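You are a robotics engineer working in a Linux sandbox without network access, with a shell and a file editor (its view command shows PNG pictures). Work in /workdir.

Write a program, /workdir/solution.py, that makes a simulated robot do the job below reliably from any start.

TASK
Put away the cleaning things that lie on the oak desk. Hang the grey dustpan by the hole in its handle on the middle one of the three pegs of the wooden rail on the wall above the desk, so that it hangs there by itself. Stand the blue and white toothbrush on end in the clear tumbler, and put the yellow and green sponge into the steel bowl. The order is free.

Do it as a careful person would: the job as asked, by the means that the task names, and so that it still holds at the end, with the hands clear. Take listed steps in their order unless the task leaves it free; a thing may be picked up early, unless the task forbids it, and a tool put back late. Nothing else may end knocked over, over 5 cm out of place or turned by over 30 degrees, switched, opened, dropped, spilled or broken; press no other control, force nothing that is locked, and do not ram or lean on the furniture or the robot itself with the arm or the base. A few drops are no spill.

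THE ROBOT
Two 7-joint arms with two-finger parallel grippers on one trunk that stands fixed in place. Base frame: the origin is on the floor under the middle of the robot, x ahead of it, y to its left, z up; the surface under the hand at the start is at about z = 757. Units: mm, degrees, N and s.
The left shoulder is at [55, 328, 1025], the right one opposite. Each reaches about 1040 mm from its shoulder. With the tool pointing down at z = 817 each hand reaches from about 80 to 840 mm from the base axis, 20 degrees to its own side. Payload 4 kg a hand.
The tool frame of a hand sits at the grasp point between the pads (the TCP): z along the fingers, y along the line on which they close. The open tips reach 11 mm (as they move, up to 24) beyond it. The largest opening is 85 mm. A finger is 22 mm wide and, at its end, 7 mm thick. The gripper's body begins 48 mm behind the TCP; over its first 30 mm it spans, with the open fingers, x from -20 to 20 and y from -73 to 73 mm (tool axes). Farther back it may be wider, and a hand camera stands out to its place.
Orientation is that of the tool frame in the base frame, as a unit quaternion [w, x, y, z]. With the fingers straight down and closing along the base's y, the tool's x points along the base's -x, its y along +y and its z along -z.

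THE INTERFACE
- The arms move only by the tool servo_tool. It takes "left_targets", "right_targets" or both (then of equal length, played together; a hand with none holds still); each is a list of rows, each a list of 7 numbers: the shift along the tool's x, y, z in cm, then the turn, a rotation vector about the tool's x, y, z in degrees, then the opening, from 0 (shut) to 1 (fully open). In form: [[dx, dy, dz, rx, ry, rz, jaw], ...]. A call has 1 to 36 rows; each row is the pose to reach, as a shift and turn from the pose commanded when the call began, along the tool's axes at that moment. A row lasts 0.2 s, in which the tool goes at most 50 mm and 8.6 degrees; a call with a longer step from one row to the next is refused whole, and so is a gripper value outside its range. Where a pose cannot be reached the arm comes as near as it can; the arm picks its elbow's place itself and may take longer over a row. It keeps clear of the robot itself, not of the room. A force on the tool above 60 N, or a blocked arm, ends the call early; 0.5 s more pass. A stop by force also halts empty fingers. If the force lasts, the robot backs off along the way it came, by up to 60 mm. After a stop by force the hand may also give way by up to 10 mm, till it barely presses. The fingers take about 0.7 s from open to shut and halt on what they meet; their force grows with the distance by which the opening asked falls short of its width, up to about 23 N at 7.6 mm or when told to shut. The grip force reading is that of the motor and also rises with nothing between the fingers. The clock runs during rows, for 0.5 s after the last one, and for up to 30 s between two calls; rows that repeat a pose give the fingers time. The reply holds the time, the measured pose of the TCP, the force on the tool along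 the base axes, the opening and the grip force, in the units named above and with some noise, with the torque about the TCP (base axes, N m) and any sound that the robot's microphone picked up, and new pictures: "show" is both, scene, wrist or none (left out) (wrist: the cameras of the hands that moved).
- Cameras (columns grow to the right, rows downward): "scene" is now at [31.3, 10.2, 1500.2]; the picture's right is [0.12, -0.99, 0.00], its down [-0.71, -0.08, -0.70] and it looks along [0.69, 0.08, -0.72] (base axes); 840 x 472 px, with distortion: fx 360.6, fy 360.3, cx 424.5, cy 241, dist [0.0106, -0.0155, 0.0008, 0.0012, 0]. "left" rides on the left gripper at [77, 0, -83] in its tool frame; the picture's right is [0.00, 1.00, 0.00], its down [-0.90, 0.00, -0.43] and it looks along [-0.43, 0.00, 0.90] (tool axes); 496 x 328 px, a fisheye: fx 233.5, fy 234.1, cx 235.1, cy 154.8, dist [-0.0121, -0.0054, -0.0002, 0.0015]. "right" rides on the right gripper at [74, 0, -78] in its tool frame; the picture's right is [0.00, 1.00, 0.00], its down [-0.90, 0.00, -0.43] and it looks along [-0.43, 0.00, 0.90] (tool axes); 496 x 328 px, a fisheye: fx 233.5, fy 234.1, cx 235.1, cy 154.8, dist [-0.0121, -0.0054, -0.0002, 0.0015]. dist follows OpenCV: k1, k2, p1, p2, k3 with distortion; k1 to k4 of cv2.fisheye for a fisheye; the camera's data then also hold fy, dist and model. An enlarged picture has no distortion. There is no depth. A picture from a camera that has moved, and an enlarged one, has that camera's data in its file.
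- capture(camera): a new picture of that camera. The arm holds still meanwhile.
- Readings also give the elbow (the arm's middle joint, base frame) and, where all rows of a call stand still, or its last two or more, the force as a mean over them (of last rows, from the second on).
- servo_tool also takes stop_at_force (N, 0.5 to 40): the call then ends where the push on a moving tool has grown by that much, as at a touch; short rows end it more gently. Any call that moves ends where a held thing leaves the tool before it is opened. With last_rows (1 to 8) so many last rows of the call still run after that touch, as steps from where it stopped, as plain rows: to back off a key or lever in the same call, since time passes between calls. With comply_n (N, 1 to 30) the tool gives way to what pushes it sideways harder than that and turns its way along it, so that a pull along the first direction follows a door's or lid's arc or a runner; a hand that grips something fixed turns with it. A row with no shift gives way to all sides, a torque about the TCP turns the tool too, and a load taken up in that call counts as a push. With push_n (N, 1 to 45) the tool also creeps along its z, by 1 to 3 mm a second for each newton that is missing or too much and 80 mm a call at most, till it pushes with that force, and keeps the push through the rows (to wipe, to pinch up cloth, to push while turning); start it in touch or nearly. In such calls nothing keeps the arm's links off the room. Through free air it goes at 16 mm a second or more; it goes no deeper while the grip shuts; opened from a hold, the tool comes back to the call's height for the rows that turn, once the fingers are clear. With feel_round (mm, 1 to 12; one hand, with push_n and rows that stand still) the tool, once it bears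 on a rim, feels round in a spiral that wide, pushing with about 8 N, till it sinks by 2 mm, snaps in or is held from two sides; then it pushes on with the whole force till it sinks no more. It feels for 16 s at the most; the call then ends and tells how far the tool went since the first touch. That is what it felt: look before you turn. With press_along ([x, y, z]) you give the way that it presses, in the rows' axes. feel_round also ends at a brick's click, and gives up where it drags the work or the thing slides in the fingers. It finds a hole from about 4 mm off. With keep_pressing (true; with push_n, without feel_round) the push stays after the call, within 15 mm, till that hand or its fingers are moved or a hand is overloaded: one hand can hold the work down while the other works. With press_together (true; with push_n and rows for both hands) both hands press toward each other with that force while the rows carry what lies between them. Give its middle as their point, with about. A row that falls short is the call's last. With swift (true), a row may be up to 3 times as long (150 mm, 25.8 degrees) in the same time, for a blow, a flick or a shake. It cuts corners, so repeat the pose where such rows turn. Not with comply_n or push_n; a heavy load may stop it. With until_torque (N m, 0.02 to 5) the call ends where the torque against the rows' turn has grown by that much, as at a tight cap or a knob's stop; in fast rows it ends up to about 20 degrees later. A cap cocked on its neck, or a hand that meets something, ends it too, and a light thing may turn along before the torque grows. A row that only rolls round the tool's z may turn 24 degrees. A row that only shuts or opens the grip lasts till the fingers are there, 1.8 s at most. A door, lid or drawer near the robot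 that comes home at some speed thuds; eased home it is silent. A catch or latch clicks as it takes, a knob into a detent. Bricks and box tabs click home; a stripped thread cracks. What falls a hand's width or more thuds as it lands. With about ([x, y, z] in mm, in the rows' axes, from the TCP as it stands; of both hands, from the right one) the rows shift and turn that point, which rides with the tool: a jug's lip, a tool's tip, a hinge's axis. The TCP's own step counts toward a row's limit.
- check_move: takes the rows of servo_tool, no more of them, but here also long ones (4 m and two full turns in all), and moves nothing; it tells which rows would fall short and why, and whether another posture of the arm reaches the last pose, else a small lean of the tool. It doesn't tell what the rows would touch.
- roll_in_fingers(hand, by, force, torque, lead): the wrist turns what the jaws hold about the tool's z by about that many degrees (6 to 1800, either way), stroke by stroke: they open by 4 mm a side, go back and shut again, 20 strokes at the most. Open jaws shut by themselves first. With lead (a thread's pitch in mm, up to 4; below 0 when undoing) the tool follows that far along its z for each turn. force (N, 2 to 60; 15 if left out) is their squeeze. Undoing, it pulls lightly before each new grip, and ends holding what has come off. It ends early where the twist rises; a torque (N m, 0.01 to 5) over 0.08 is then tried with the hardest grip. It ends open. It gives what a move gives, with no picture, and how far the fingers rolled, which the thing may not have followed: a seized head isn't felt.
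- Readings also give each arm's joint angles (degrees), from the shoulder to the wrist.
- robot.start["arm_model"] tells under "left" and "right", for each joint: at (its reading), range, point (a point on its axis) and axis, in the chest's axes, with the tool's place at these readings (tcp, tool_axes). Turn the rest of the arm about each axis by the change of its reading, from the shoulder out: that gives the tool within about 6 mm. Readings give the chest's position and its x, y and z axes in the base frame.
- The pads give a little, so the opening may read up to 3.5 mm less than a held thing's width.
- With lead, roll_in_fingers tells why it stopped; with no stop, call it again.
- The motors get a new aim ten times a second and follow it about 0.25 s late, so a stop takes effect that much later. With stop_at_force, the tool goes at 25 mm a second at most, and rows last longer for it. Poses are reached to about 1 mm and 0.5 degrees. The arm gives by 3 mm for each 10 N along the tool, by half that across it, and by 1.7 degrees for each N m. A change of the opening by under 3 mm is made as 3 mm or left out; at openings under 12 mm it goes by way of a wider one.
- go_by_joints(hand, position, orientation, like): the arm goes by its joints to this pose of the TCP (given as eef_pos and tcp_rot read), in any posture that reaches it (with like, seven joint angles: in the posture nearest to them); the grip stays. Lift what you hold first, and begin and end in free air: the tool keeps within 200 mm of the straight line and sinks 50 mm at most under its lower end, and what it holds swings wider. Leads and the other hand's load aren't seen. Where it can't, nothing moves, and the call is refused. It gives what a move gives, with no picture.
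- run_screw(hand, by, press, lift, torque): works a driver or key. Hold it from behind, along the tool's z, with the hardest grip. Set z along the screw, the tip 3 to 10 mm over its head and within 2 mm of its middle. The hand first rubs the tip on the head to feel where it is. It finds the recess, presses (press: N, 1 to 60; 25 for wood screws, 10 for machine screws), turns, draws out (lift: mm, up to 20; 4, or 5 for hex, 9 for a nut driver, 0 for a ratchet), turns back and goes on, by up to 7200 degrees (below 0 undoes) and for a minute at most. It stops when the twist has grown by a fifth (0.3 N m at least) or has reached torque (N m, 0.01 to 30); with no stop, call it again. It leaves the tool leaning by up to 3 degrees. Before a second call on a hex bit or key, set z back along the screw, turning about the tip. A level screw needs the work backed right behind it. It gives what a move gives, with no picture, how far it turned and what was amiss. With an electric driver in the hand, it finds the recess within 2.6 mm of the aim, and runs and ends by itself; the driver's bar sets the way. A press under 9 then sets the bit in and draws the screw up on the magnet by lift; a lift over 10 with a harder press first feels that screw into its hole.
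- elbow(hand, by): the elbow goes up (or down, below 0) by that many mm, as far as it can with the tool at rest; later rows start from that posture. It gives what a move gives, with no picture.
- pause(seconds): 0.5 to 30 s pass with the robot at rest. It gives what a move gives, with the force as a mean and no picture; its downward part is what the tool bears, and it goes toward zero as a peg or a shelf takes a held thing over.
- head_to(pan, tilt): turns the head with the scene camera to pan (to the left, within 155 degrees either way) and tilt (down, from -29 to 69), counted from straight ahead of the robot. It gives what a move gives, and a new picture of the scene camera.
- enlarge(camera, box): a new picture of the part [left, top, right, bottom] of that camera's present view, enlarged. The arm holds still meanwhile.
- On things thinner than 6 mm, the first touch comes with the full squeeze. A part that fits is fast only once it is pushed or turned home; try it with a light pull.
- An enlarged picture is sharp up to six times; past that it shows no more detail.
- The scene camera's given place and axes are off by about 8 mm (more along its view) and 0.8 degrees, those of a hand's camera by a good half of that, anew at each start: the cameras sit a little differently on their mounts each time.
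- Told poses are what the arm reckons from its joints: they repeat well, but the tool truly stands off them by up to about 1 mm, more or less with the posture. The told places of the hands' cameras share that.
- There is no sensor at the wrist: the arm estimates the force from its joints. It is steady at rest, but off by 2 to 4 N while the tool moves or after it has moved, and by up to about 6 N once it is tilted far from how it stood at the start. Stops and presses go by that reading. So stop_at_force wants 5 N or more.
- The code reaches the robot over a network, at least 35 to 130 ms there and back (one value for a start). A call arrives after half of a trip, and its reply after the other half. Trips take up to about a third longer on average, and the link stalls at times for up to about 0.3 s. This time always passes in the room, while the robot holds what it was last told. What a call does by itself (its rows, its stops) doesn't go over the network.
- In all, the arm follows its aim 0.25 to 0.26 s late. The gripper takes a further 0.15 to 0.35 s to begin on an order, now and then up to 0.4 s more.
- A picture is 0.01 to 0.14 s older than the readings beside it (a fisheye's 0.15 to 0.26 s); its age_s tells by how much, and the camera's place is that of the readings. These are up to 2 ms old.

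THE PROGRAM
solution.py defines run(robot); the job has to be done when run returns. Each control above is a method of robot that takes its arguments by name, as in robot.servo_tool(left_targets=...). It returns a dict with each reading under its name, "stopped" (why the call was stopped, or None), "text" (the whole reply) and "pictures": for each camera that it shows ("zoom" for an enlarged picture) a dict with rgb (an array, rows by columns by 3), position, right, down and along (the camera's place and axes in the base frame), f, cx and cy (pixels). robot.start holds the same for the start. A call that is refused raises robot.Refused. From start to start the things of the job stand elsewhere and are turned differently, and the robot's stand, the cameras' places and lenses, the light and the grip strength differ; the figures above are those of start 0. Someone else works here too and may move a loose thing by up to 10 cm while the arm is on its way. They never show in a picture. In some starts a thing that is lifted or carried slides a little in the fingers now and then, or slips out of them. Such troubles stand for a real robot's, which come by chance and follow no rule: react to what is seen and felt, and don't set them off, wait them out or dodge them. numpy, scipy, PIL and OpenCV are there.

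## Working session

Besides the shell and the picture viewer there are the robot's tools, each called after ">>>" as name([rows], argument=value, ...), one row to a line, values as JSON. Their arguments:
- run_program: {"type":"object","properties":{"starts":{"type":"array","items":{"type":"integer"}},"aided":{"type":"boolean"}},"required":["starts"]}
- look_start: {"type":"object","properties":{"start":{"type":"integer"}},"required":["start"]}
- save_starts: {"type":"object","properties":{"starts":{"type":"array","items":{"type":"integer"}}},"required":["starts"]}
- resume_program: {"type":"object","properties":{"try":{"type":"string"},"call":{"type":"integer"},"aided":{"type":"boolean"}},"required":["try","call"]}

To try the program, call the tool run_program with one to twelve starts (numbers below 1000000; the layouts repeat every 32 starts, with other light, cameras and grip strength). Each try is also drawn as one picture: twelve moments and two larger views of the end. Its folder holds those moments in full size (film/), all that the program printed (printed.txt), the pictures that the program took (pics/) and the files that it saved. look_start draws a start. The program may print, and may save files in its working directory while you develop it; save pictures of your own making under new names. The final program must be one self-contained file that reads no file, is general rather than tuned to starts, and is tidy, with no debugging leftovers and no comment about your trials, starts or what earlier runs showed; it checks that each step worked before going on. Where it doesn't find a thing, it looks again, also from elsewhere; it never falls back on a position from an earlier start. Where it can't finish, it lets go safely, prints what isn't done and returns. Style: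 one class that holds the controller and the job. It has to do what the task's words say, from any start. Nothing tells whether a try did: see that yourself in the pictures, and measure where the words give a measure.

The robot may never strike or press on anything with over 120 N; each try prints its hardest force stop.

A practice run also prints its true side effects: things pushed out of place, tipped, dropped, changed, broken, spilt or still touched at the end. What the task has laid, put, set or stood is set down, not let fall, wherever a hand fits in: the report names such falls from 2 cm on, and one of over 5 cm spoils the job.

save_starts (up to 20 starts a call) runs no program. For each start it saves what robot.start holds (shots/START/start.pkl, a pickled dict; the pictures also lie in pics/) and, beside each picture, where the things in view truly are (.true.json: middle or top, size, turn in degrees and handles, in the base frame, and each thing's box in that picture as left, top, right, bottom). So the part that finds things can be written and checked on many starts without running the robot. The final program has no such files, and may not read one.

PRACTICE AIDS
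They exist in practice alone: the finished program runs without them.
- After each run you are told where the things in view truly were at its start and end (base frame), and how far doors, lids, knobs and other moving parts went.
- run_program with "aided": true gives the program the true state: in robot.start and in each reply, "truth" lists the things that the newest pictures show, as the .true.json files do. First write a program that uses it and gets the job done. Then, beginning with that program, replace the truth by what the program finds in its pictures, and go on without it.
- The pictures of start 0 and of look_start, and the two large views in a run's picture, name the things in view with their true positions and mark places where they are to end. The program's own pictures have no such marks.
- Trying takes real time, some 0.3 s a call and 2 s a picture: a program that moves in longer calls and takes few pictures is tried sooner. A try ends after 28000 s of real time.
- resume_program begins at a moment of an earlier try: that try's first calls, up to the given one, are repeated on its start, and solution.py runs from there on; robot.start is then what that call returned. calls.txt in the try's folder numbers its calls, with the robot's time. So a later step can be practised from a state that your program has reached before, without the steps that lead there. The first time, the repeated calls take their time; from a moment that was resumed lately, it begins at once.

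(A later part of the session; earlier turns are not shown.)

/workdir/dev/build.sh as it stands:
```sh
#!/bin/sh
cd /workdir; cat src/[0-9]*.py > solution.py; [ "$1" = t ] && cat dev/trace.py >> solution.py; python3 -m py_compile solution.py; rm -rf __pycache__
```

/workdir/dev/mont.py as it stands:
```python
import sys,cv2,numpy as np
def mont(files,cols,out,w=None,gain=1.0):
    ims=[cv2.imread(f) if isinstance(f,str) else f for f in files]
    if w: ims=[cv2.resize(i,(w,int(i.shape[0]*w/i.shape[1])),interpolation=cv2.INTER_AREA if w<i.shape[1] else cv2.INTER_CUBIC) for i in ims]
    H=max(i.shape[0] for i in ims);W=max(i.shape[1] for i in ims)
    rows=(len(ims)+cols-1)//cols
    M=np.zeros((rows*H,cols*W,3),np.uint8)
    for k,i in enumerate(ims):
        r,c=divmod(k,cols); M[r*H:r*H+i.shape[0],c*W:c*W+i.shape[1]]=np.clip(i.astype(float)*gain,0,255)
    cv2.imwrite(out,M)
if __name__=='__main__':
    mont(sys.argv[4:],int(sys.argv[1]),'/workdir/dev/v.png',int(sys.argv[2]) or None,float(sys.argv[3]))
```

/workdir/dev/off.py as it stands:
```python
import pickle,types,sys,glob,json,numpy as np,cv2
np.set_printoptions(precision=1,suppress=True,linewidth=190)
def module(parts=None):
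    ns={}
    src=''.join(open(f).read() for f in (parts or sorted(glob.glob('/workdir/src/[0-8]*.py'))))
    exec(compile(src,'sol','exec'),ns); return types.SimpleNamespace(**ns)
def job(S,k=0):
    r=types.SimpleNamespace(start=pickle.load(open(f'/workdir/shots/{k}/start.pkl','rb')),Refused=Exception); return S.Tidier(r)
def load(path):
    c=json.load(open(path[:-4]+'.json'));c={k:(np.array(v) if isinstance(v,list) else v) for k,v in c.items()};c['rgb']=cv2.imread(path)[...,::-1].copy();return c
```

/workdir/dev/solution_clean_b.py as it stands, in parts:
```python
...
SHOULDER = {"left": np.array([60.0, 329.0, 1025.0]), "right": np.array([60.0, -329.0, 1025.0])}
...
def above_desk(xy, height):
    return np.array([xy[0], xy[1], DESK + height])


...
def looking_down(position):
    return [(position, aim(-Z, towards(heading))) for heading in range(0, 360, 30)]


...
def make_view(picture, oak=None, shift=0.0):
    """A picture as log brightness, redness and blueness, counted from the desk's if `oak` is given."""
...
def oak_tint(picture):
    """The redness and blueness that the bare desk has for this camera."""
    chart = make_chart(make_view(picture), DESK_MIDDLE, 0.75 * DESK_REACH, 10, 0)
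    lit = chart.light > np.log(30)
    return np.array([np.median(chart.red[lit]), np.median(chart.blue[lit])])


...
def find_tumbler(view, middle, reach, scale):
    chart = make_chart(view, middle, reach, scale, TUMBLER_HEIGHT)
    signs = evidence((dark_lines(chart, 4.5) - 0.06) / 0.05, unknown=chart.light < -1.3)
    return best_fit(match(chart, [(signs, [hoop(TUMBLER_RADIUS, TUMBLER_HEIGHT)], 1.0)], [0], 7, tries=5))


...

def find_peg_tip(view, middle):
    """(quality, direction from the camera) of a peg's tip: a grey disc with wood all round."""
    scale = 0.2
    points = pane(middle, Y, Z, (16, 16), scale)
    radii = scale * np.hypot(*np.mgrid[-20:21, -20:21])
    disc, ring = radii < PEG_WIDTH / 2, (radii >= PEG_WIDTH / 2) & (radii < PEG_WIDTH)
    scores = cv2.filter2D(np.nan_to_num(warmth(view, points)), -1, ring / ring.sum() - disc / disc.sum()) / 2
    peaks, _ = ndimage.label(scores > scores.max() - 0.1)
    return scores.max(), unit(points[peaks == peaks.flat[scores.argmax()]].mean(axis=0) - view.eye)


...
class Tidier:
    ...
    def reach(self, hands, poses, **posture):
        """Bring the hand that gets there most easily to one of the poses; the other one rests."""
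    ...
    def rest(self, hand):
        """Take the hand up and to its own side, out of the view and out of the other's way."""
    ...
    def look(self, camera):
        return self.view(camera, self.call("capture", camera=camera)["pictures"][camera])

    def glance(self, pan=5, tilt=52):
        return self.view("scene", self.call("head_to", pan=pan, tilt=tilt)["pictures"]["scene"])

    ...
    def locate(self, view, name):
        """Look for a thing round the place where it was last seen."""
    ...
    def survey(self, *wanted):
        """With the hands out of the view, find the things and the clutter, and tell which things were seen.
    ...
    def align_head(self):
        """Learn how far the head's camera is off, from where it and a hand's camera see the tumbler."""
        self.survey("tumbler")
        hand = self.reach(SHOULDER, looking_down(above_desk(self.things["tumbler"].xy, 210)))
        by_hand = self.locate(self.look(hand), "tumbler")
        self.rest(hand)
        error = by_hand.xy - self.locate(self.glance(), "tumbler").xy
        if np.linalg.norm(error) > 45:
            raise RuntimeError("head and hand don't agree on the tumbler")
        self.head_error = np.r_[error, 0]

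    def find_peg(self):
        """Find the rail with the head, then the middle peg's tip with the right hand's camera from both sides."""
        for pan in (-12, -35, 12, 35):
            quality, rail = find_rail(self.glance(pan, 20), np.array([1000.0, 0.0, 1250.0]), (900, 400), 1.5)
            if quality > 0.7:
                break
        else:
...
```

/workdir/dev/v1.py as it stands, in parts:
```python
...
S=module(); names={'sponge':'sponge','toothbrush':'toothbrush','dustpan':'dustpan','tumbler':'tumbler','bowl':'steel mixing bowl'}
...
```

>>> run_program(starts=[212,213,214,215,216,217,218,219,220,221,222,223])

```text
start 212: the program ran to its end; ended at 259 s after 125 calls; force stops 0; side effects: none; picture: runs/032_start212/film.png
truly, at the start (base frame, mm): dustpan middle [642.0, 200.0, 789.0], turned 0.0 degrees; middle peg top [932.0, -150.0, 1226.0], turned -90.0 degrees; toothbrush middle [486.0, 420.0, 765.0], turned -130.0 degrees; tumbler middle [523.0, 13.0, 803.0], turned -4.0 degrees; sponge middle [404.0, 88.0, 773.0]; steel mixing bowl middle [350.0, -230.0, 807.0], turned -90.0 degrees; surface spray bottle trigger middle [437.0, -401.0, 982.0], turned to -0.0 degrees (shut 0.0, open 20.0); soap dispenser pump middle [299.0, -425.0, 915.0], slid to -0.0 (shut 0.0, open 13.0); surface spray bottle middle [450.0, -435.0, 892.0], turned -70.0 degrees; soap dispenser middle [290.0, -430.0, 825.0], turned -150.0 degrees; tail comb middle [295.0, 430.0, 759.0], turned -82.0 degrees; comb middle [280.0, 180.0, 759.0], turned -96.0 degrees
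truly, at the end (base frame, mm): dustpan middle [923.0, -150.0, 1064.0], turned -178.0 degrees; middle peg top [932.0, -150.0, 1226.0], turned -90.0 degrees; toothbrush middle [513.0, -11.0, 847.0], turned -101.0 degrees; tumbler middle [523.0, 13.0, 803.0], turned -4.0 degrees; sponge middle [349.0, -227.0, 778.0]; steel mixing bowl middle [350.0, -230.0, 807.0], turned -90.0 degrees; surface spray bottle trigger middle [437.0, -401.0, 982.0], turned to -0.0 degrees (shut 0.0, open 20.0); soap dispenser pump middle [299.0, -425.0, 915.0], slid to -0.0 (shut 0.0, open 13.0); surface spray bottle middle [450.0, -435.0, 892.0], turned -70.0 degrees; soap dispenser middle [290.0, -430.0, 825.0], turned -150.0 degrees; tail comb middle [295.0, 430.0, 759.0], turned -82.0 degrees
truly, parts that move: surface spray bottle trigger turns from 0 (shut) to 20 (open) degrees: -0 at the start, -0 to -0 on the way, -0 at the end; soap dispenser pump slides from 0 (shut) to 13 (open) mm: -0 at the start, -0 to -0 on the way, -0 at the end; hair dryer switch slides from 0 (shut) to 20 (open) mm: -0 at the start, -0 to -0 on the way, -0 at the end
stand_toothbrush: stopped (left hand): the held thing left the tool; the commanded pose is now the measured one
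All three things are put away.

start 213: the program ran to its end; ended at 291 s after 125 calls; force stops 0; side effects: none; picture: runs/032_start213/film.png
truly, at the start (base frame, mm): dustpan middle [642.0, 250.0, 789.0], turned 0.0 degrees; middle peg top [932.0, -100.0, 1226.0], turned -90.0 degrees; toothbrush middle [423.0, 535.0, 765.0], turned 18.0 degrees; tumbler middle [478.0, 36.0, 803.0], turned 178.0 degrees; sponge middle [410.0, 204.0, 773.0]; steel mixing bowl middle [350.0, -180.0, 807.0], turned -90.0 degrees; surface spray bottle trigger middle [437.0, -351.0, 982.0], turned to -0.0 degrees (shut 0.0, open 20.0); soap dispenser pump middle [299.0, -375.0, 915.0], slid to -0.0 (shut 0.0, open 13.0); surface spray bottle middle [450.0, -385.0, 892.0], turned -70.0 degrees; soap dispenser middle [290.0, -380.0, 825.0], turned -150.0 degrees; tail comb middle [295.0, 480.0, 759.0], turned -82.0 degrees; comb middle [280.0, 230.0, 759.0], turned -96.0 degrees
truly, at the end (base frame, mm): dustpan middle [921.0, -100.0, 1064.0], turned 180.0 degrees; middle peg top [932.0, -100.0, 1226.0], turned -90.0 degrees; toothbrush middle [469.0, 13.0, 848.0], turned -118.0 degrees; tumbler middle [478.0, 36.0, 803.0], turned 179.0 degrees; sponge middle [351.0, -177.0, 778.0]; steel mixing bowl middle [350.0, -180.0, 807.0], turned -90.0 degrees; surface spray bottle trigger middle [437.0, -351.0, 982.0], turned to -0.0 degrees (shut 0.0, open 20.0); soap dispenser pump middle [299.0, -375.0, 915.0], slid to -0.0 (shut 0.0, open 13.0); surface spray bottle middle [450.0, -385.0, 892.0], turned -70.0 degrees; soap dispenser middle [290.0, -380.0, 825.0], turned -150.0 degrees; tail comb middle [295.0, 480.0, 759.0], turned -82.0 degrees
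truly, parts that move: surface spray bottle trigger turns from 0 (shut) to 20 (open) degrees: -0 at the start, -0 to -0 on the way, -0 at the end; soap dispenser pump slides from 0 (shut) to 13 (open) mm: -0 at the start, -0 to -0 on the way, -0 at the end; hair dryer switch slides from 0 (shut) to 20 (open) mm: -0 at the start, -0 to -0 on the way, -0 at the end
hang_dustpan: stopped in row 5 (right hand): the held thing left the tool; the commanded pose is now the measured one
All three things are put away.

start 214: the program ran to its end; ended at 246 s after 105 calls; force stops 0; side effects: none; picture: runs/032_start214/film.png
truly, at the start (base frame, mm): dustpan middle [692.0, 150.0, 789.0], turned 0.0 degrees; middle peg top [982.0, -200.0, 1226.0], turned -90.0 degrees; toothbrush middle [398.0, 306.0, 765.0], turned 86.0 degrees; tumbler middle [568.0, -68.0, 803.0], turned -163.0 degrees; sponge middle [444.0, -61.0, 773.0]; steel mixing bowl middle [400.0, -280.0, 807.0], turned -90.0 degrees; surface spray bottle trigger middle [487.0, -451.0, 982.0], turned to -0.0 degrees (shut 0.0, open 20.0); soap dispenser pump middle [349.0, -475.0, 915.0], slid to -0.0 (shut 0.0, open 13.0); surface spray bottle middle [500.0, -485.0, 892.0], turned -70.0 degrees; soap dispenser middle [340.0, -480.0, 825.0], turned -150.0 degrees; tail comb middle [345.0, 380.0, 759.0], turned -82.0 degrees; comb middle [330.0, 130.0, 759.0], turned -96.0 degrees; nail brush middle [340.0, -70.0, 774.0], turned -78.0 degrees
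truly, at the end (base frame, mm): dustpan middle [969.0, -200.0, 1064.0], turned 179.0 degrees; middle peg top [982.0, -200.0, 1226.0], turned -90.0 degrees; toothbrush middle [558.0, -91.0, 848.0], turned -102.0 degrees; tumbler middle [568.0, -68.0, 803.0], turned -163.0 degrees; sponge middle [404.0, -277.0, 779.0]; steel mixing bowl middle [400.0, -280.0, 807.0], turned -90.0 degrees; surface spray bottle trigger middle [487.0, -451.0, 982.0], turned to -0.0 degrees (shut 0.0, open 20.0); soap dispenser pump middle [349.0, -475.0, 915.0], slid to -0.0 (shut 0.0, open 13.0); surface spray bottle middle [500.0, -485.0, 892.0], turned -70.0 degrees; soap dispenser middle [340.0, -480.0, 825.0], turned -150.0 degrees; tail comb middle [345.0, 380.0, 759.0], turned -82.0 degrees; nail brush middle [340.0, -70.0, 774.0], turned -78.0 degrees
truly, parts that move: surface spray bottle trigger turns from 0 (shut) to 20 (open) degrees: -0 at the start, -0 to -0 on the way, -0 at the end; soap dispenser pump slides from 0 (shut) to 13 (open) mm: -0 at the start, -0 to -0 on the way, -0 at the end; hair dryer switch slides from 0 (shut) to 20 (open) mm: -0 at the start, -0 to -0 on the way, -0 at the end
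All three things are put away.

start 215: the program ran to its end; ended at 240 s after 103 calls; force stops 0; side effects: none; picture: runs/032_start215/film.png
truly, at the start (base frame, mm): dustpan middle [642.0, 200.0, 789.0], turned 0.0 degrees; middle peg top [932.0, -150.0, 1226.0], turned -90.0 degrees; toothbrush middle [496.0, 399.0, 765.0], turned -13.0 degrees; tumbler middle [501.0, -3.0, 803.0], turned 36.0 degrees; sponge middle [418.0, 146.0, 773.0]; steel mixing bowl middle [350.0, -230.0, 807.0], turned -90.0 degrees; surface spray bottle trigger middle [437.0, -401.0, 982.0], turned to -0.0 degrees (shut 0.0, open 20.0); soap dispenser pump middle [299.0, -425.0, 915.0], slid to -0.0 (shut 0.0, open 13.0); surface spray bottle middle [450.0, -435.0, 892.0], turned -70.0 degrees; soap dispenser middle [290.0, -430.0, 825.0], turned -150.0 degrees; tail comb middle [295.0, 430.0, 759.0], turned -82.0 degrees; comb middle [280.0, 180.0, 759.0], turned -96.0 degrees
truly, at the end (base frame, mm): dustpan middle [923.0, -150.0, 1064.0], turned -178.0 degrees; middle peg top [932.0, -150.0, 1226.0], turned -90.0 degrees; toothbrush middle [489.0, -25.0, 847.0], turned -119.0 degrees; tumbler middle [501.0, -3.0, 803.0], turned 36.0 degrees; sponge middle [349.0, -227.0, 778.0]; steel mixing bowl middle [350.0, -230.0, 807.0], turned -90.0 degrees; surface spray bottle trigger middle [437.0, -401.0, 982.0], turned to -0.0 degrees (shut 0.0, open 20.0); soap dispenser pump middle [299.0, -425.0, 915.0], slid to -0.0 (shut 0.0, open 13.0); surface spray bottle middle [450.0, -435.0, 892.0], turned -70.0 degrees; soap dispenser middle [290.0, -430.0, 825.0], turned -150.0 degrees; tail comb middle [295.0, 430.0, 759.0], turned -82.0 degrees
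truly, parts that move: surface spray bottle trigger turns from 0 (shut) to 20 (open) degrees: -0 at the start, -0 to -0 on the way, -0 at the end; soap dispenser pump slides from 0 (shut) to 13 (open) mm: -0 at the start, -0 to -0 on the way, -0 at the end; hair dryer switch slides from 0 (shut) to 20 (open) mm: -0 at the start, -0 to -0 on the way, -0 at the end
All three things are put away.

start 216: the program ran to its end; ended at 231 s after 103 calls; force stops 0; side effects: none; picture: runs/032_start216/film.png
truly, at the start (base frame, mm): dustpan middle [692.0, 150.0, 789.0], turned 0.0 degrees; middle peg top [982.0, -200.0, 1226.0], turned -90.0 degrees; toothbrush middle [437.0, 313.0, 765.0], turned -73.0 degrees; tumbler middle [537.0, -60.0, 803.0], turned -52.0 degrees; sponge middle [418.0, 15.0, 773.0]; steel mixing bowl middle [431.0, -284.0, 807.0], turned -92.0 degrees; surface spray bottle trigger middle [487.0, -451.0, 982.0], turned to -0.0 degrees (shut 0.0, open 20.0); soap dispenser pump middle [349.0, -475.0, 915.0], slid to -0.0 (shut 0.0, open 13.0); surface spray bottle middle [500.0, -485.0, 892.0], turned -70.0 degrees; soap dispenser middle [340.0, -480.0, 825.0], turned -150.0 degrees; tail comb middle [345.0, 380.0, 759.0], turned -82.0 degrees; comb middle [330.0, 130.0, 759.0], turned -96.0 degrees; nail brush middle [340.0, -70.0, 774.0], turned -78.0 degrees
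truly, at the end (base frame, mm): dustpan middle [972.0, -200.0, 1064.0], turned 179.0 degrees; middle peg top [982.0, -200.0, 1226.0], turned -90.0 degrees; toothbrush middle [523.0, -80.0, 848.0], turned -116.0 degrees; tumbler middle [537.0, -60.0, 803.0], turned -52.0 degrees; sponge middle [429.0, -281.0, 778.0]; steel mixing bowl middle [431.0, -284.0, 807.0], turned -92.0 degrees; surface spray bottle trigger middle [487.0, -451.0, 982.0], turned to -0.0 degrees (shut 0.0, open 20.0); soap dispenser pump middle [349.0, -475.0, 915.0], slid to -0.0 (shut 0.0, open 13.0); surface spray bottle middle [500.0, -485.0, 892.0], turned -70.0 degrees; soap dispenser middle [340.0, -480.0, 825.0], turned -150.0 degrees; tail comb middle [345.0, 380.0, 759.0], turned -82.0 degrees; nail brush middle [340.0, -70.0, 774.0], turned -78.0 degrees
truly, parts that move: surface spray bottle trigger turns from 0 (shut) to 20 (open) degrees: -0 at the start, -0 to -0 on the way, -0 at the end; soap dispenser pump slides from 0 (shut) to 13 (open) mm: -0 at the start, -0 to -0 on the way, -0 at the end; hair dryer switch slides from 0 (shut) to 20 (open) mm: -0 at the start, -0 to -0 on the way, -0 at the end
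All three things are put away.

start 217: the program ran to its end; ended at 224 s after 103 calls; force stops 0; side effects: none; picture: runs/032_start217/film.png
truly, at the start (base frame, mm): dustpan middle [642.0, 200.0, 789.0], turned 0.0 degrees; middle peg top [932.0, -150.0, 1226.0], turned -90.0 degrees; toothbrush middle [398.0, 282.0, 765.0], turned -66.0 degrees; tumbler middle [411.0, -13.0, 803.0], turned -135.0 degrees; sponge middle [370.0, 120.0, 773.0]; steel mixing bowl middle [350.0, -230.0, 807.0], turned -90.0 degrees; surface spray bottle trigger middle [437.0, -401.0, 982.0], turned to -0.0 degrees (shut 0.0, open 20.0); surface spray bottle middle [450.0, -435.0, 892.0], turned -70.0 degrees; soap dispenser pump middle [299.0, -425.0, 915.0], slid to -0.0 (shut 0.0, open 13.0); tail comb middle [295.0, 430.0, 759.0], turned -82.0 degrees; hair dryer plug middle [750.0, -538.0, 897.0], turned -180.0 degrees; soap dispenser middle [290.0, -430.0, 825.0], turned -150.0 degrees; comb middle [280.0, 180.0, 759.0], turned -96.0 degrees
truly, at the end (base frame, mm): dustpan middle [923.0, -150.0, 1064.0], turned -179.0 degrees; middle peg top [932.0, -150.0, 1226.0], turned -90.0 degrees; toothbrush middle [346.0, -83.0, 847.0], turned -129.0 degrees; tumbler middle [362.0, -64.0, 803.0], turned -132.0 degrees; sponge middle [341.0, -241.0, 783.0]; steel mixing bowl middle [350.0, -230.0, 807.0], turned -90.0 degrees; surface spray bottle trigger middle [437.0, -401.0, 982.0], turned to -0.0 degrees (shut 0.0, open 20.0); soap dispenser pump middle [299.0, -425.0, 915.0], slid to -0.0 (shut 0.0, open 13.0); surface spray bottle middle [450.0, -435.0, 892.0], turned -70.0 degrees; soap dispenser middle [290.0, -430.0, 825.0], turned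 -150.0 degrees; tail comb middle [295.0, 430.0, 759.0], turned -82.0 degrees
truly, parts that move: surface spray bottle trigger turns from 0 (shut) to 20 (open) degrees: -0 at the start, -0 to -0 on the way, -0 at the end; soap dispenser pump slides from 0 (shut) to 13 (open) mm: -0 at the start, -0 to -0 on the way, -0 at the end; hair dryer switch slides from 0 (shut) to 20 (open) mm: -0 at the start, -0 to -0 on the way, -0 at the end
All three things are put away.

start 218: the program ran to its end; ended at 232 s after 106 calls; force stops 0; side effects: none; picture: runs/032_start218/film.png
truly, at the start (base frame, mm): dustpan middle [692.0, 150.0, 789.0], turned 0.0 degrees; middle peg top [982.0, -200.0, 1226.0], turned -90.0 degrees; toothbrush middle [467.0, 237.0, 765.0], turned 111.0 degrees; tumbler middle [445.0, -49.0, 803.0], turned 121.0 degrees; sponge middle [438.0, 64.0, 773.0]; steel mixing bowl middle [400.0, -280.0, 807.0], turned -90.0 degrees; surface spray bottle trigger middle [487.0, -451.0, 982.0], turned to -0.0 degrees (shut 0.0, open 20.0); soap dispenser pump middle [349.0, -475.0, 915.0], slid to -0.0 (shut 0.0, open 13.0); surface spray bottle middle [500.0, -485.0, 892.0], turned -70.0 degrees; soap dispenser middle [340.0, -480.0, 825.0], turned -150.0 degrees; tail comb middle [345.0, 380.0, 759.0], turned -82.0 degrees; comb middle [330.0, 130.0, 759.0], turned -96.0 degrees; nail brush middle [340.0, -70.0, 774.0], turned -78.0 degrees
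truly, at the end (base frame, mm): dustpan middle [969.0, -200.0, 1064.0], turned 179.0 degrees; middle peg top [982.0, -200.0, 1226.0], turned -90.0 degrees; toothbrush middle [433.0, -28.0, 847.0], turned 120.0 degrees; tumbler middle [445.0, -49.0, 803.0], turned 121.0 degrees; sponge middle [398.0, -275.0, 779.0]; steel mixing bowl middle [400.0, -280.0, 807.0], turned -90.0 degrees; surface spray bottle trigger middle [487.0, -451.0, 982.0], turned to -0.0 degrees (shut 0.0, open 20.0); soap dispenser pump middle [349.0, -475.0, 915.0], slid to -0.0 (shut 0.0, open 13.0); surface spray bottle middle [500.0, -485.0, 892.0], turned -70.0 degrees; soap dispenser middle [340.0, -480.0, 825.0], turned -150.0 degrees; tail comb middle [345.0, 380.0, 759.0], turned -82.0 degrees; nail brush middle [340.0, -70.0, 774.0], turned -78.0 degrees
truly, parts that move: surface spray bottle trigger turns from 0 (shut) to 20 (open) degrees: -0 at the start, -0 to -0 on the way, -0 at the end; soap dispenser pump slides from 0 (shut) to 13 (open) mm: -0 at the start, -0 to -0 on the way, -0 at the end; hair dryer switch slides from 0 (shut) to 20 (open) mm: -0 at the start, -0 to -0 on the way, -0 at the end
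All three things are put away.

start 219: the program ran to its end; ended at 223 s after 104 calls; force stops 0; side effects: none; picture: runs/032_start219/film.png
truly, at the start (base frame, mm): dustpan middle [692.0, 150.0, 789.0], turned 0.0 degrees; middle peg top [982.0, -200.0, 1226.0], turned -90.0 degrees; toothbrush middle [463.0, 372.0, 765.0], turned 63.0 degrees; tumbler middle [461.0, -12.0, 803.0], turned -171.0 degrees; sponge middle [465.0, 151.0, 773.0]; steel mixing bowl middle [400.0, -280.0, 807.0], turned -90.0 degrees; surface spray bottle trigger middle [487.0, -451.0, 982.0], turned to -0.0 degrees (shut 0.0, open 20.0); soap dispenser pump middle [349.0, -475.0, 915.0], slid to -0.0 (shut 0.0, open 13.0); surface spray bottle middle [500.0, -485.0, 892.0], turned -70.0 degrees; soap dispenser middle [340.0, -480.0, 825.0], turned -150.0 degrees; tail comb middle [345.0, 380.0, 759.0], turned -82.0 degrees; comb middle [330.0, 130.0, 759.0], turned -96.0 degrees; nail brush middle [340.0, -70.0, 774.0], turned -78.0 degrees
truly, at the end (base frame, mm): dustpan middle [973.0, -200.0, 1064.0], turned -179.0 degrees; middle peg top [982.0, -200.0, 1226.0], turned -90.0 degrees; toothbrush middle [449.0, -34.0, 847.0], turned -112.0 degrees; tumbler middle [461.0, -12.0, 803.0], turned -171.0 degrees; sponge middle [401.0, -278.0, 778.0]; steel mixing bowl middle [400.0, -280.0, 807.0], turned -90.0 degrees; surface spray bottle trigger middle [487.0, -451.0, 982.0], turned to -0.0 degrees (shut 0.0, open 20.0); soap dispenser pump middle [349.0, -475.0, 915.0], slid to -0.0 (shut 0.0, open 13.0); surface spray bottle middle [500.0, -485.0, 892.0], turned -70.0 degrees; soap dispenser middle [340.0, -480.0, 825.0], turned -150.0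 degrees; tail comb middle [345.0, 380.0, 759.0], turned -82.0 degrees; nail brush middle [340.0, -70.0, 774.0], turned -78.0 degrees
truly, parts that move: surface spray bottle trigger turns from 0 (shut) to 20 (open) degrees: -0 at the start, -0 to -0 on the way, -0 at the end; soap dispenser pump slides from 0 (shut) to 13 (open) mm: -0 at the start, -0 to -0 on the way, -0 at the end; hair dryer switch slides from 0 (shut) to 20 (open) mm: -0 at the start, -0 to -0 on the way, -0 at the end
All three things are put away.

start 220: the program ran to its end; ended at 215 s after 101 calls; force stops 0; side effects: none; picture: runs/032_start220/film.png
truly, at the start (base frame, mm): dustpan middle [642.0, 200.0, 789.0], turned 0.0 degrees; middle peg top [932.0, -150.0, 1226.0], turned -90.0 degrees; toothbrush middle [429.0, 462.0, 765.0], turned 49.0 degrees; tumbler middle [491.0, -12.0, 803.0], turned 170.0 degrees; sponge middle [400.0, 197.0, 773.0]; steel mixing bowl middle [381.0, -225.0, 807.0], turned -3.0 degrees; surface spray bottle trigger middle [437.0, -401.0, 982.0], turned to -0.0 degrees (shut 0.0, open 20.0); soap dispenser pump middle [299.0, -425.0, 915.0], slid to -0.0 (shut 0.0, open 13.0); surface spray bottle middle [450.0, -435.0, 892.0], turned -70.0 degrees; soap dispenser middle [290.0, -430.0, 825.0], turned -150.0 degrees; tail comb middle [295.0, 430.0, 759.0], turned -82.0 degrees; comb middle [280.0, 180.0, 759.0], turned -96.0 degrees
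truly, at the end (base frame, mm): dustpan middle [923.0, -150.0, 1064.0], turned 180.0 degrees; middle peg top [932.0, -150.0, 1226.0], turned -90.0 degrees; toothbrush middle [481.0, -35.0, 847.0], turned -113.0 degrees; tumbler middle [491.0, -12.0, 803.0], turned 170.0 degrees; sponge middle [377.0, -223.0, 778.0]; steel mixing bowl middle [381.0, -225.0, 807.0], turned -3.0 degrees; surface spray bottle trigger middle [437.0, -401.0, 982.0], turned to -0.0 degrees (shut 0.0, open 20.0); soap dispenser pump middle [299.0, -425.0, 915.0], slid to -0.0 (shut 0.0, open 13.0); surface spray bottle middle [450.0, -435.0, 892.0], turned -70.0 degrees; soap dispenser middle [290.0, -430.0, 825.0], turned -150.0 degrees; tail comb middle [295.0, 430.0, 759.0], turned -82.0 degrees
truly, parts that move: surface spray bottle trigger turns from 0 (shut) to 20 (open) degrees: -0 at the start, -0 to -0 on the way, -0 at the end; soap dispenser pump slides from 0 (shut) to 13 (open) mm: -0 at the start, -0 to -0 on the way, -0 at the end; hair dryer switch slides from 0 (shut) to 20 (open) mm: -0 at the start, -0 to -0 on the way, -0 at the end
All three things are put away.

start 221: the program ran to its end; ended at 296 s after 136 calls; force stops 0; side effects: none; picture: runs/032_start221/film.png
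truly, at the start (base frame, mm): dustpan middle [642.0, 250.0, 789.0], turned 0.0 degrees; middle peg top [932.0, -100.0, 1226.0], turned -90.0 degrees; toothbrush middle [400.0, 343.0, 765.0], turned -103.0 degrees; tumbler middle [436.0, 22.0, 803.0], turned 169.0 degrees; sponge middle [542.0, 64.0, 773.0]; steel mixing bowl middle [314.0, -170.0, 807.0], turned -176.0 degrees; surface spray bottle trigger middle [437.0, -351.0, 982.0], turned to -0.0 degrees (shut 0.0, open 20.0); soap dispenser pump middle [299.0, -375.0, 915.0], slid to -0.0 (shut 0.0, open 13.0); surface spray bottle middle [450.0, -385.0, 892.0], turned -70.0 degrees; soap dispenser middle [290.0, -380.0, 825.0], turned -150.0 degrees; tail comb middle [295.0, 480.0, 759.0], turned -82.0 degrees; comb middle [280.0, 230.0, 759.0], turned -96.0 degrees
truly, at the end (base frame, mm): dustpan middle [920.0, -100.0, 1064.0], turned 180.0 degrees; middle peg top [932.0, -100.0, 1226.0], turned -90.0 degrees; toothbrush middle [415.0, 2.0, 844.0], turned -133.0 degrees; tumbler middle [436.0, 22.0, 803.0], turned 170.0 degrees; sponge middle [308.0, -172.0, 780.0]; steel mixing bowl middle [314.0, -170.0, 807.0], turned -176.0 degrees; surface spray bottle trigger middle [437.0, -351.0, 982.0], turned to -0.0 degrees (shut 0.0, open 20.0); soap dispenser pump middle [299.0, -375.0, 915.0], slid to -0.0 (shut 0.0, open 13.0); surface spray bottle middle [450.0, -385.0, 892.0], turned -70.0 degrees; soap dispenser middle [290.0, -380.0, 825.0], turned -150.0 degrees; tail comb middle [295.0, 480.0, 759.0], turned -82.0 degrees
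truly, parts that move: surface spray bottle trigger turns from 0 (shut) to 20 (open) degrees: -0 at the start, -0 to -0 on the way, -0 at the end; soap dispenser pump slides from 0 (shut) to 13 (open) mm: -0 at the start, -0 to -0 on the way, -0 at the end; hair dryer switch slides from 0 (shut) to 20 (open) mm: -0 at the start, -0 to -0 on the way, -0 at the end
stand_toothbrush: stopped (left hand): the held thing left the tool; the commanded pose is now the measured one
stand_toothbrush: stopped (left hand): the held thing left the tool; the commanded pose is now the measured one
All three things are put away.

start 222: the program ran to its end; ended at 259 s after 122 calls; force stops 0; side effects: none; picture: runs/032_start222/film.png
truly, at the start (base frame, mm): dustpan middle [642.0, 150.0, 789.0], turned 0.0 degrees; middle peg top [932.0, -200.0, 1226.0], turned -90.0 degrees; toothbrush middle [379.0, 319.0, 765.0], turned 75.0 degrees; tumbler middle [534.0, -28.0, 803.0], turned -179.0 degrees; sponge middle [376.0, 83.0, 773.0]; steel mixing bowl middle [372.0, -275.0, 807.0], turned 92.0 degrees; surface spray bottle trigger middle [437.0, -451.0, 982.0], turned to -0.0 degrees (shut 0.0, open 20.0); soap dispenser pump middle [299.0, -475.0, 915.0], slid to -0.0 (shut 0.0, open 13.0); surface spray bottle middle [450.0, -485.0, 892.0], turned -70.0 degrees; soap dispenser middle [290.0, -480.0, 825.0], turned -150.0 degrees; tail comb middle [295.0, 380.0, 759.0], turned -82.0 degrees; comb middle [280.0, 130.0, 759.0], turned -96.0 degrees; nail brush middle [290.0, -70.0, 774.0], turned -78.0 degrees
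truly, at the end (base frame, mm): dustpan middle [919.0, -200.0, 1064.0], turned 180.0 degrees; middle peg top [932.0, -200.0, 1226.0], turned -90.0 degrees; toothbrush middle [529.0, -52.0, 847.0], turned -108.0 degrees; tumbler middle [534.0, -28.0, 803.0], turned -179.0 degrees; sponge middle [370.0, -272.0, 779.0]; steel mixing bowl middle [372.0, -275.0, 807.0], turned 92.0 degrees; surface spray bottle trigger middle [437.0, -451.0, 982.0], turned to -0.0 degrees (shut 0.0, open 20.0); soap dispenser pump middle [299.0, -475.0, 915.0], slid to -0.0 (shut 0.0, open 13.0); surface spray bottle middle [450.0, -485.0, 892.0], turned -70.0 degrees; soap dispenser middle [290.0, -480.0, 825.0], turned -150.0 degrees; tail comb middle [295.0, 380.0, 759.0], turned -82.0 degrees; nail brush middle [290.0, -70.0, 774.0], turned -78.0 degrees
truly, parts that move: surface spray bottle trigger turns from 0 (shut) to 20 (open) degrees: -0 at the start, -0 to -0 on the way, -0 at the end; soap dispenser pump slides from 0 (shut) to 13 (open) mm: -0 at the start, -0 to -0 on the way, -0 at the end; hair dryer switch slides from 0 (shut) to 20 (open) mm: -0 at the start, -0 to -0 on the way, -0 at the end
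stand_toothbrush: stopped (left hand): the held thing left the tool; the commanded pose is now the measured one
stand_toothbrush: stopped in row 6 (left hand): the held thing left the tool; the commanded pose is now the measured one
All three things are put away.

start 223: the program ran to its end; ended at 245 s after 107 calls; force stops 0; side effects: none; picture: runs/032_start223/film.png
truly, at the start (base frame, mm): dustpan middle [692.0, 150.0, 789.0], turned 0.0 degrees; middle peg top [982.0, -200.0, 1226.0], turned -90.0 degrees; toothbrush middle [458.0, 444.0, 765.0], turned 112.0 degrees; tumbler middle [531.0, -55.0, 803.0], turned -155.0 degrees; sponge middle [418.0, 20.0, 773.0]; steel mixing bowl middle [400.0, -280.0, 807.0], turned -90.0 degrees; surface spray bottle trigger middle [487.0, -451.0, 982.0], turned to -0.0 degrees (shut 0.0, open 20.0); soap dispenser pump middle [349.0, -475.0, 915.0], slid to -0.0 (shut 0.0, open 13.0); surface spray bottle middle [500.0, -485.0, 892.0], turned -70.0 degrees; soap dispenser middle [340.0, -480.0, 825.0], turned -150.0 degrees; tail comb middle [345.0, 380.0, 759.0], turned -82.0 degrees; comb middle [330.0, 130.0, 759.0], turned -96.0 degrees; nail brush middle [340.0, -70.0, 774.0], turned -78.0 degrees
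truly, at the end (base frame, mm): dustpan middle [972.0, -200.0, 1064.0], turned 180.0 degrees; middle peg top [982.0, -200.0, 1226.0], turned -90.0 degrees; toothbrush middle [520.0, -77.0, 847.0], turned -112.0 degrees; tumbler middle [531.0, -55.0, 803.0], turned -155.0 degrees; sponge middle [398.0, -275.0, 779.0]; steel mixing bowl middle [400.0, -280.0, 807.0], turned -90.0 degrees; surface spray bottle trigger middle [487.0, -451.0, 982.0], turned to -0.0 degrees (shut 0.0, open 20.0); soap dispenser pump middle [349.0, -475.0, 915.0], slid to -0.0 (shut 0.0, open 13.0); surface spray bottle middle [500.0, -485.0, 892.0], turned -70.0 degrees; soap dispenser middle [340.0, -480.0, 825.0], turned -150.0 degrees; tail comb middle [345.0, 380.0, 759.0], turned -82.0 degrees; nail brush middle [340.0, -70.0, 774.0], turned -78.0 degrees
truly, parts that move: surface spray bottle trigger turns from 0 (shut) to 20 (open) degrees: -0 at the start, -0 to -0 on the way, -0 at the end; soap dispenser pump slides from 0 (shut) to 13 (open) mm: -0 at the start, -0 to -0 on the way, -0 at the end; hair dryer switch slides from 0 (shut) to 20 (open) mm: -0 at the start, -0 to -0 on the way, -0 at the end
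All three things are put away.
```

View /workdir/runs/032_start217/film.png

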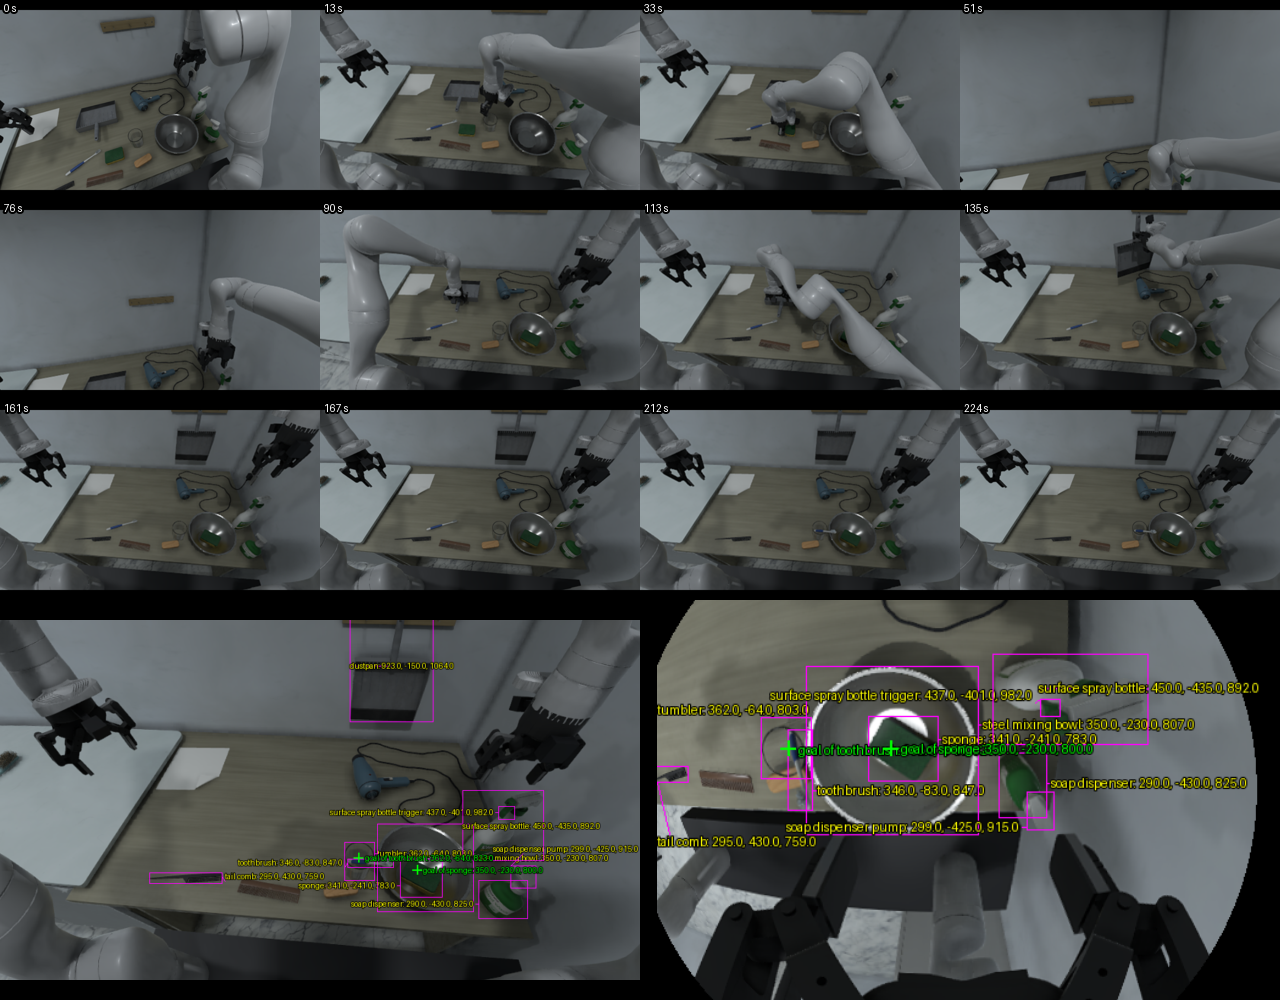

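View /workdir/runs/032_start222/film.png

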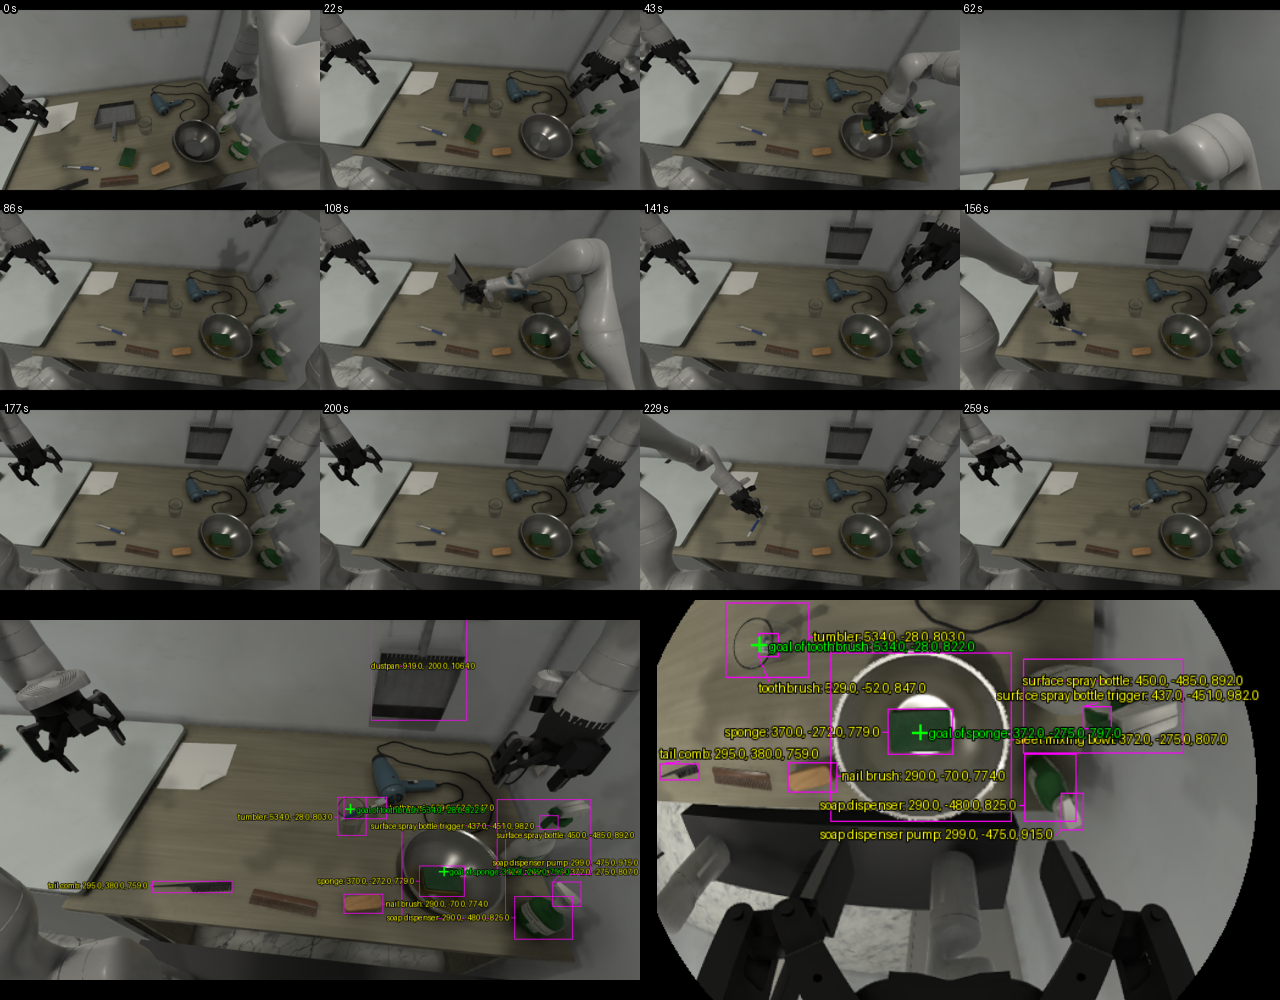

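```bash
cd /workdir && sed -n '76,$p' runs/032_start222/calls.txt | awk '{printf "%s:%s:%s ", $1,$2,substr($4,1,5)}'; echo; ls runs/032_start217/pics/*.png | head -12 | tr '\n' ' '; head -20 runs/032_start217/calls.txt | tr '\n' ';'
```

```text
76:162.4:servo 77:164.3:servo 78:166.0:go_by 79:169.1:go_by 80:170.7:servo 81:172.0:servo 82:173.1:head_ 83:175.4:head_ 84:176.6:head_ 85:181.9:go_by 86:181.9:captu 87:184.8:servo 88:186.0:servo 89:188.3:servo 90:190.1:servo 91:191.2:servo 92:192.7:servo 93:193.9:servo 94:197.6:go_by 95:199.1:servo 96:200.2:head_ 97:202.8:head_ 98:203.9:head_ 99:208.9:go_by 100:209.0:captu 101:212.1:servo 102:213.3:servo 103:215.6:servo 104:217.4:servo 105:218.5:servo 106:220.5:servo 107:222.2:go_by 108:228.6:go_by 109:234.8:go_by 110:237.2:go_by 111:237.2:captu 112:238.6:servo 113:243.4:servo 114:244.7:servo 115:246.5:servo 116:250.7:go_by 117:251.8:head_ 118:254.8:go_by 119:254.9:captu 120:256.3:servo 121:258.5:go_by 
runs/032_start217/pics/000_left.png runs/032_start217/pics/000_right.png runs/032_start217/pics/000_scene.png runs/032_start217/pics/004_scene.png runs/032_start217/pics/007_right.png runs/032_start217/pics/010_scene.png runs/032_start217/pics/011_scene.png runs/032_start217/pics/015_right.png runs/032_start217/pics/024_right.png runs/032_start217/pics/030_right.png runs/032_start217/pics/031_scene.png runs/032_start217/pics/034_right.png 1 3.4 s go_by_joints;2 5.6 s go_by_joints;3 7.0 s head_to;4 12.9 s go_by_joints;5 13.1 s capture;6 14.7 s go_by_joints;7 17.9 s go_by_joints;8 19.0 s head_to;9 20.2 s head_to;10 24.3 s go_by_joints;11 27.5 s go_by_joints;12 27.7 s capture;13 29.1 s servo_tool;14 31.5 s servo_tool;15 33.2 s servo_tool;16 35.0 s servo_tool;17 36.5 s go_by_joints;18 39.5 s go_by_joints;19 39.8 s capture;20 41.4 s servo_tool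;
```

```bash
cd /workdir && sh dev/build.sh && cd dev && cat > tm.py <<'E'
from v1 import *
import glob
def load(p):
    d=json.load(open(p[:-4]+'.json')); d['rgb']=cv2.imread(p)[...,::-1]; return d
for r in sorted(glob.glob('../runs/032_*'))+sorted(glob.glob('../runs/028_*')):
    sc=sorted(glob.glob(r+'/pics/*_scene.png')); oak=S.oak_tint(load(sc[0]))
    q0,a=S.find_tumbler(S.make_view(load(sc[1]),oak),S.DESK_MIDDLE,S.DESK_REACH,1.5)
    q1,b=S.find_tumbler(S.make_view(load(sc[2]),oak),a.xy,np.full(2,150),1.0)
    print(r[-3:],'%.1f'%np.linalg.norm(a.xy-b.xy),end='; ')
E
python3 tm.py; python3 - <<'E'
import sys; sys.path.insert(0,'/workdir/dev')
from mont import mont
mont(['/workdir/runs/032_start217/pics/007_right.png','/workdir/runs/028_start205/pics/'+sorted(f for f in __import__('os').listdir('/workdir/runs/028_start205/pics') if f.endswith('right.png'))[1]],2,'/workdir/dev/v.png',400,1.5)
E
```

```text
212 0.5; 213 0.5; 214 0.7; 215 0.5; 216 1.0; 217 0.0; 218 0.7; 219 1.0; 220 1.0; 221 0.5; 222 0.7; 223 0.0; 200 0.0; 201 0.7; 202 0.7; 203 0.0; 204 0.7; 205 0.0; 206 0.0; 207 0.5; 208 0.7; 209 1.1; 210 0.0; 211 0.5; 
```

View /workdir/dev/v.png

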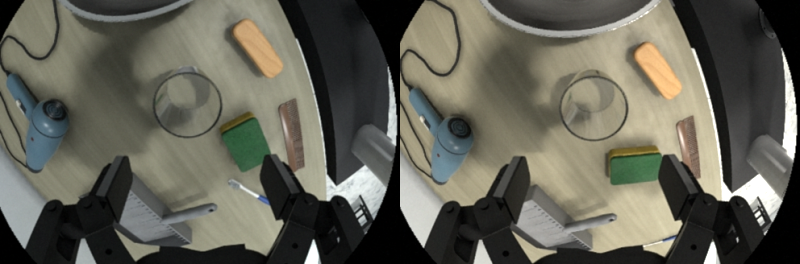

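```bash
cd /workdir && python3 - <<'E'
p='src/30_looking.py'
s=open(p).read()
a=s.index('        self.survey("tumbler")\n        hand = self.reach(SHOULDER'); b=s.index('    def find_peg')
s=s[:a]+'''        self.survey("tumbler")
        for hand in SHOULDER:
            self.rest(hand)
        before = self.locate(self.glance(), "tumbler").xy
        hand = self.reach(SHOULDER, looking_down(above_desk(before, 210)))
        by_hand = self.locate(self.look(hand), "tumbler").xy
        self.rest(hand)
        by_head = self.locate(self.glance(), "tumbler").xy
        if np.linalg.norm(by_head - before) > 6:
            raise RuntimeError("the tumbler has moved meanwhile")
        if np.linalg.norm(by_hand - by_head) > 45:
            raise RuntimeError("head and hand don't agree on the tumbler")
        self.head_error = np.r_[by_hand - by_head, 0]

'''+s[b:]
open(p,'w').write(s)
E
sh dev/build.sh; diff dev/solution_clean_b.py solution.py; awk 'length>120{print FNR": "length}' solution.py; md5sum solution.py; cp solution.py dev/solution_clean_c.py
```

```text
845,846c845,849
<         hand = self.reach(SHOULDER, looking_down(above_desk(self.things["tumbler"].xy, 210)))
<         by_hand = self.locate(self.look(hand), "tumbler")
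---
>         for hand in SHOULDER:
>             self.rest(hand)
>         before = self.locate(self.glance(), "tumbler").xy
>         hand = self.reach(SHOULDER, looking_down(above_desk(before, 210)))
>         by_hand = self.locate(self.look(hand), "tumbler").xy
848,849c851,854
<         error = by_hand.xy - self.locate(self.glance(), "tumbler").xy
<         if np.linalg.norm(error) > 45:
---
>         by_head = self.locate(self.glance(), "tumbler").xy
>         if np.linalg.norm(by_head - before) > 6:
>             raise RuntimeError("the tumbler has moved meanwhile")
>         if np.linalg.norm(by_hand - by_head) > 45:
851c856
<         self.head_error = np.r_[error, 0]
---
>         self.head_error = np.r_[by_hand - by_head, 0]
db979618ace95876ac17cf59a79b4394  solution.py
```

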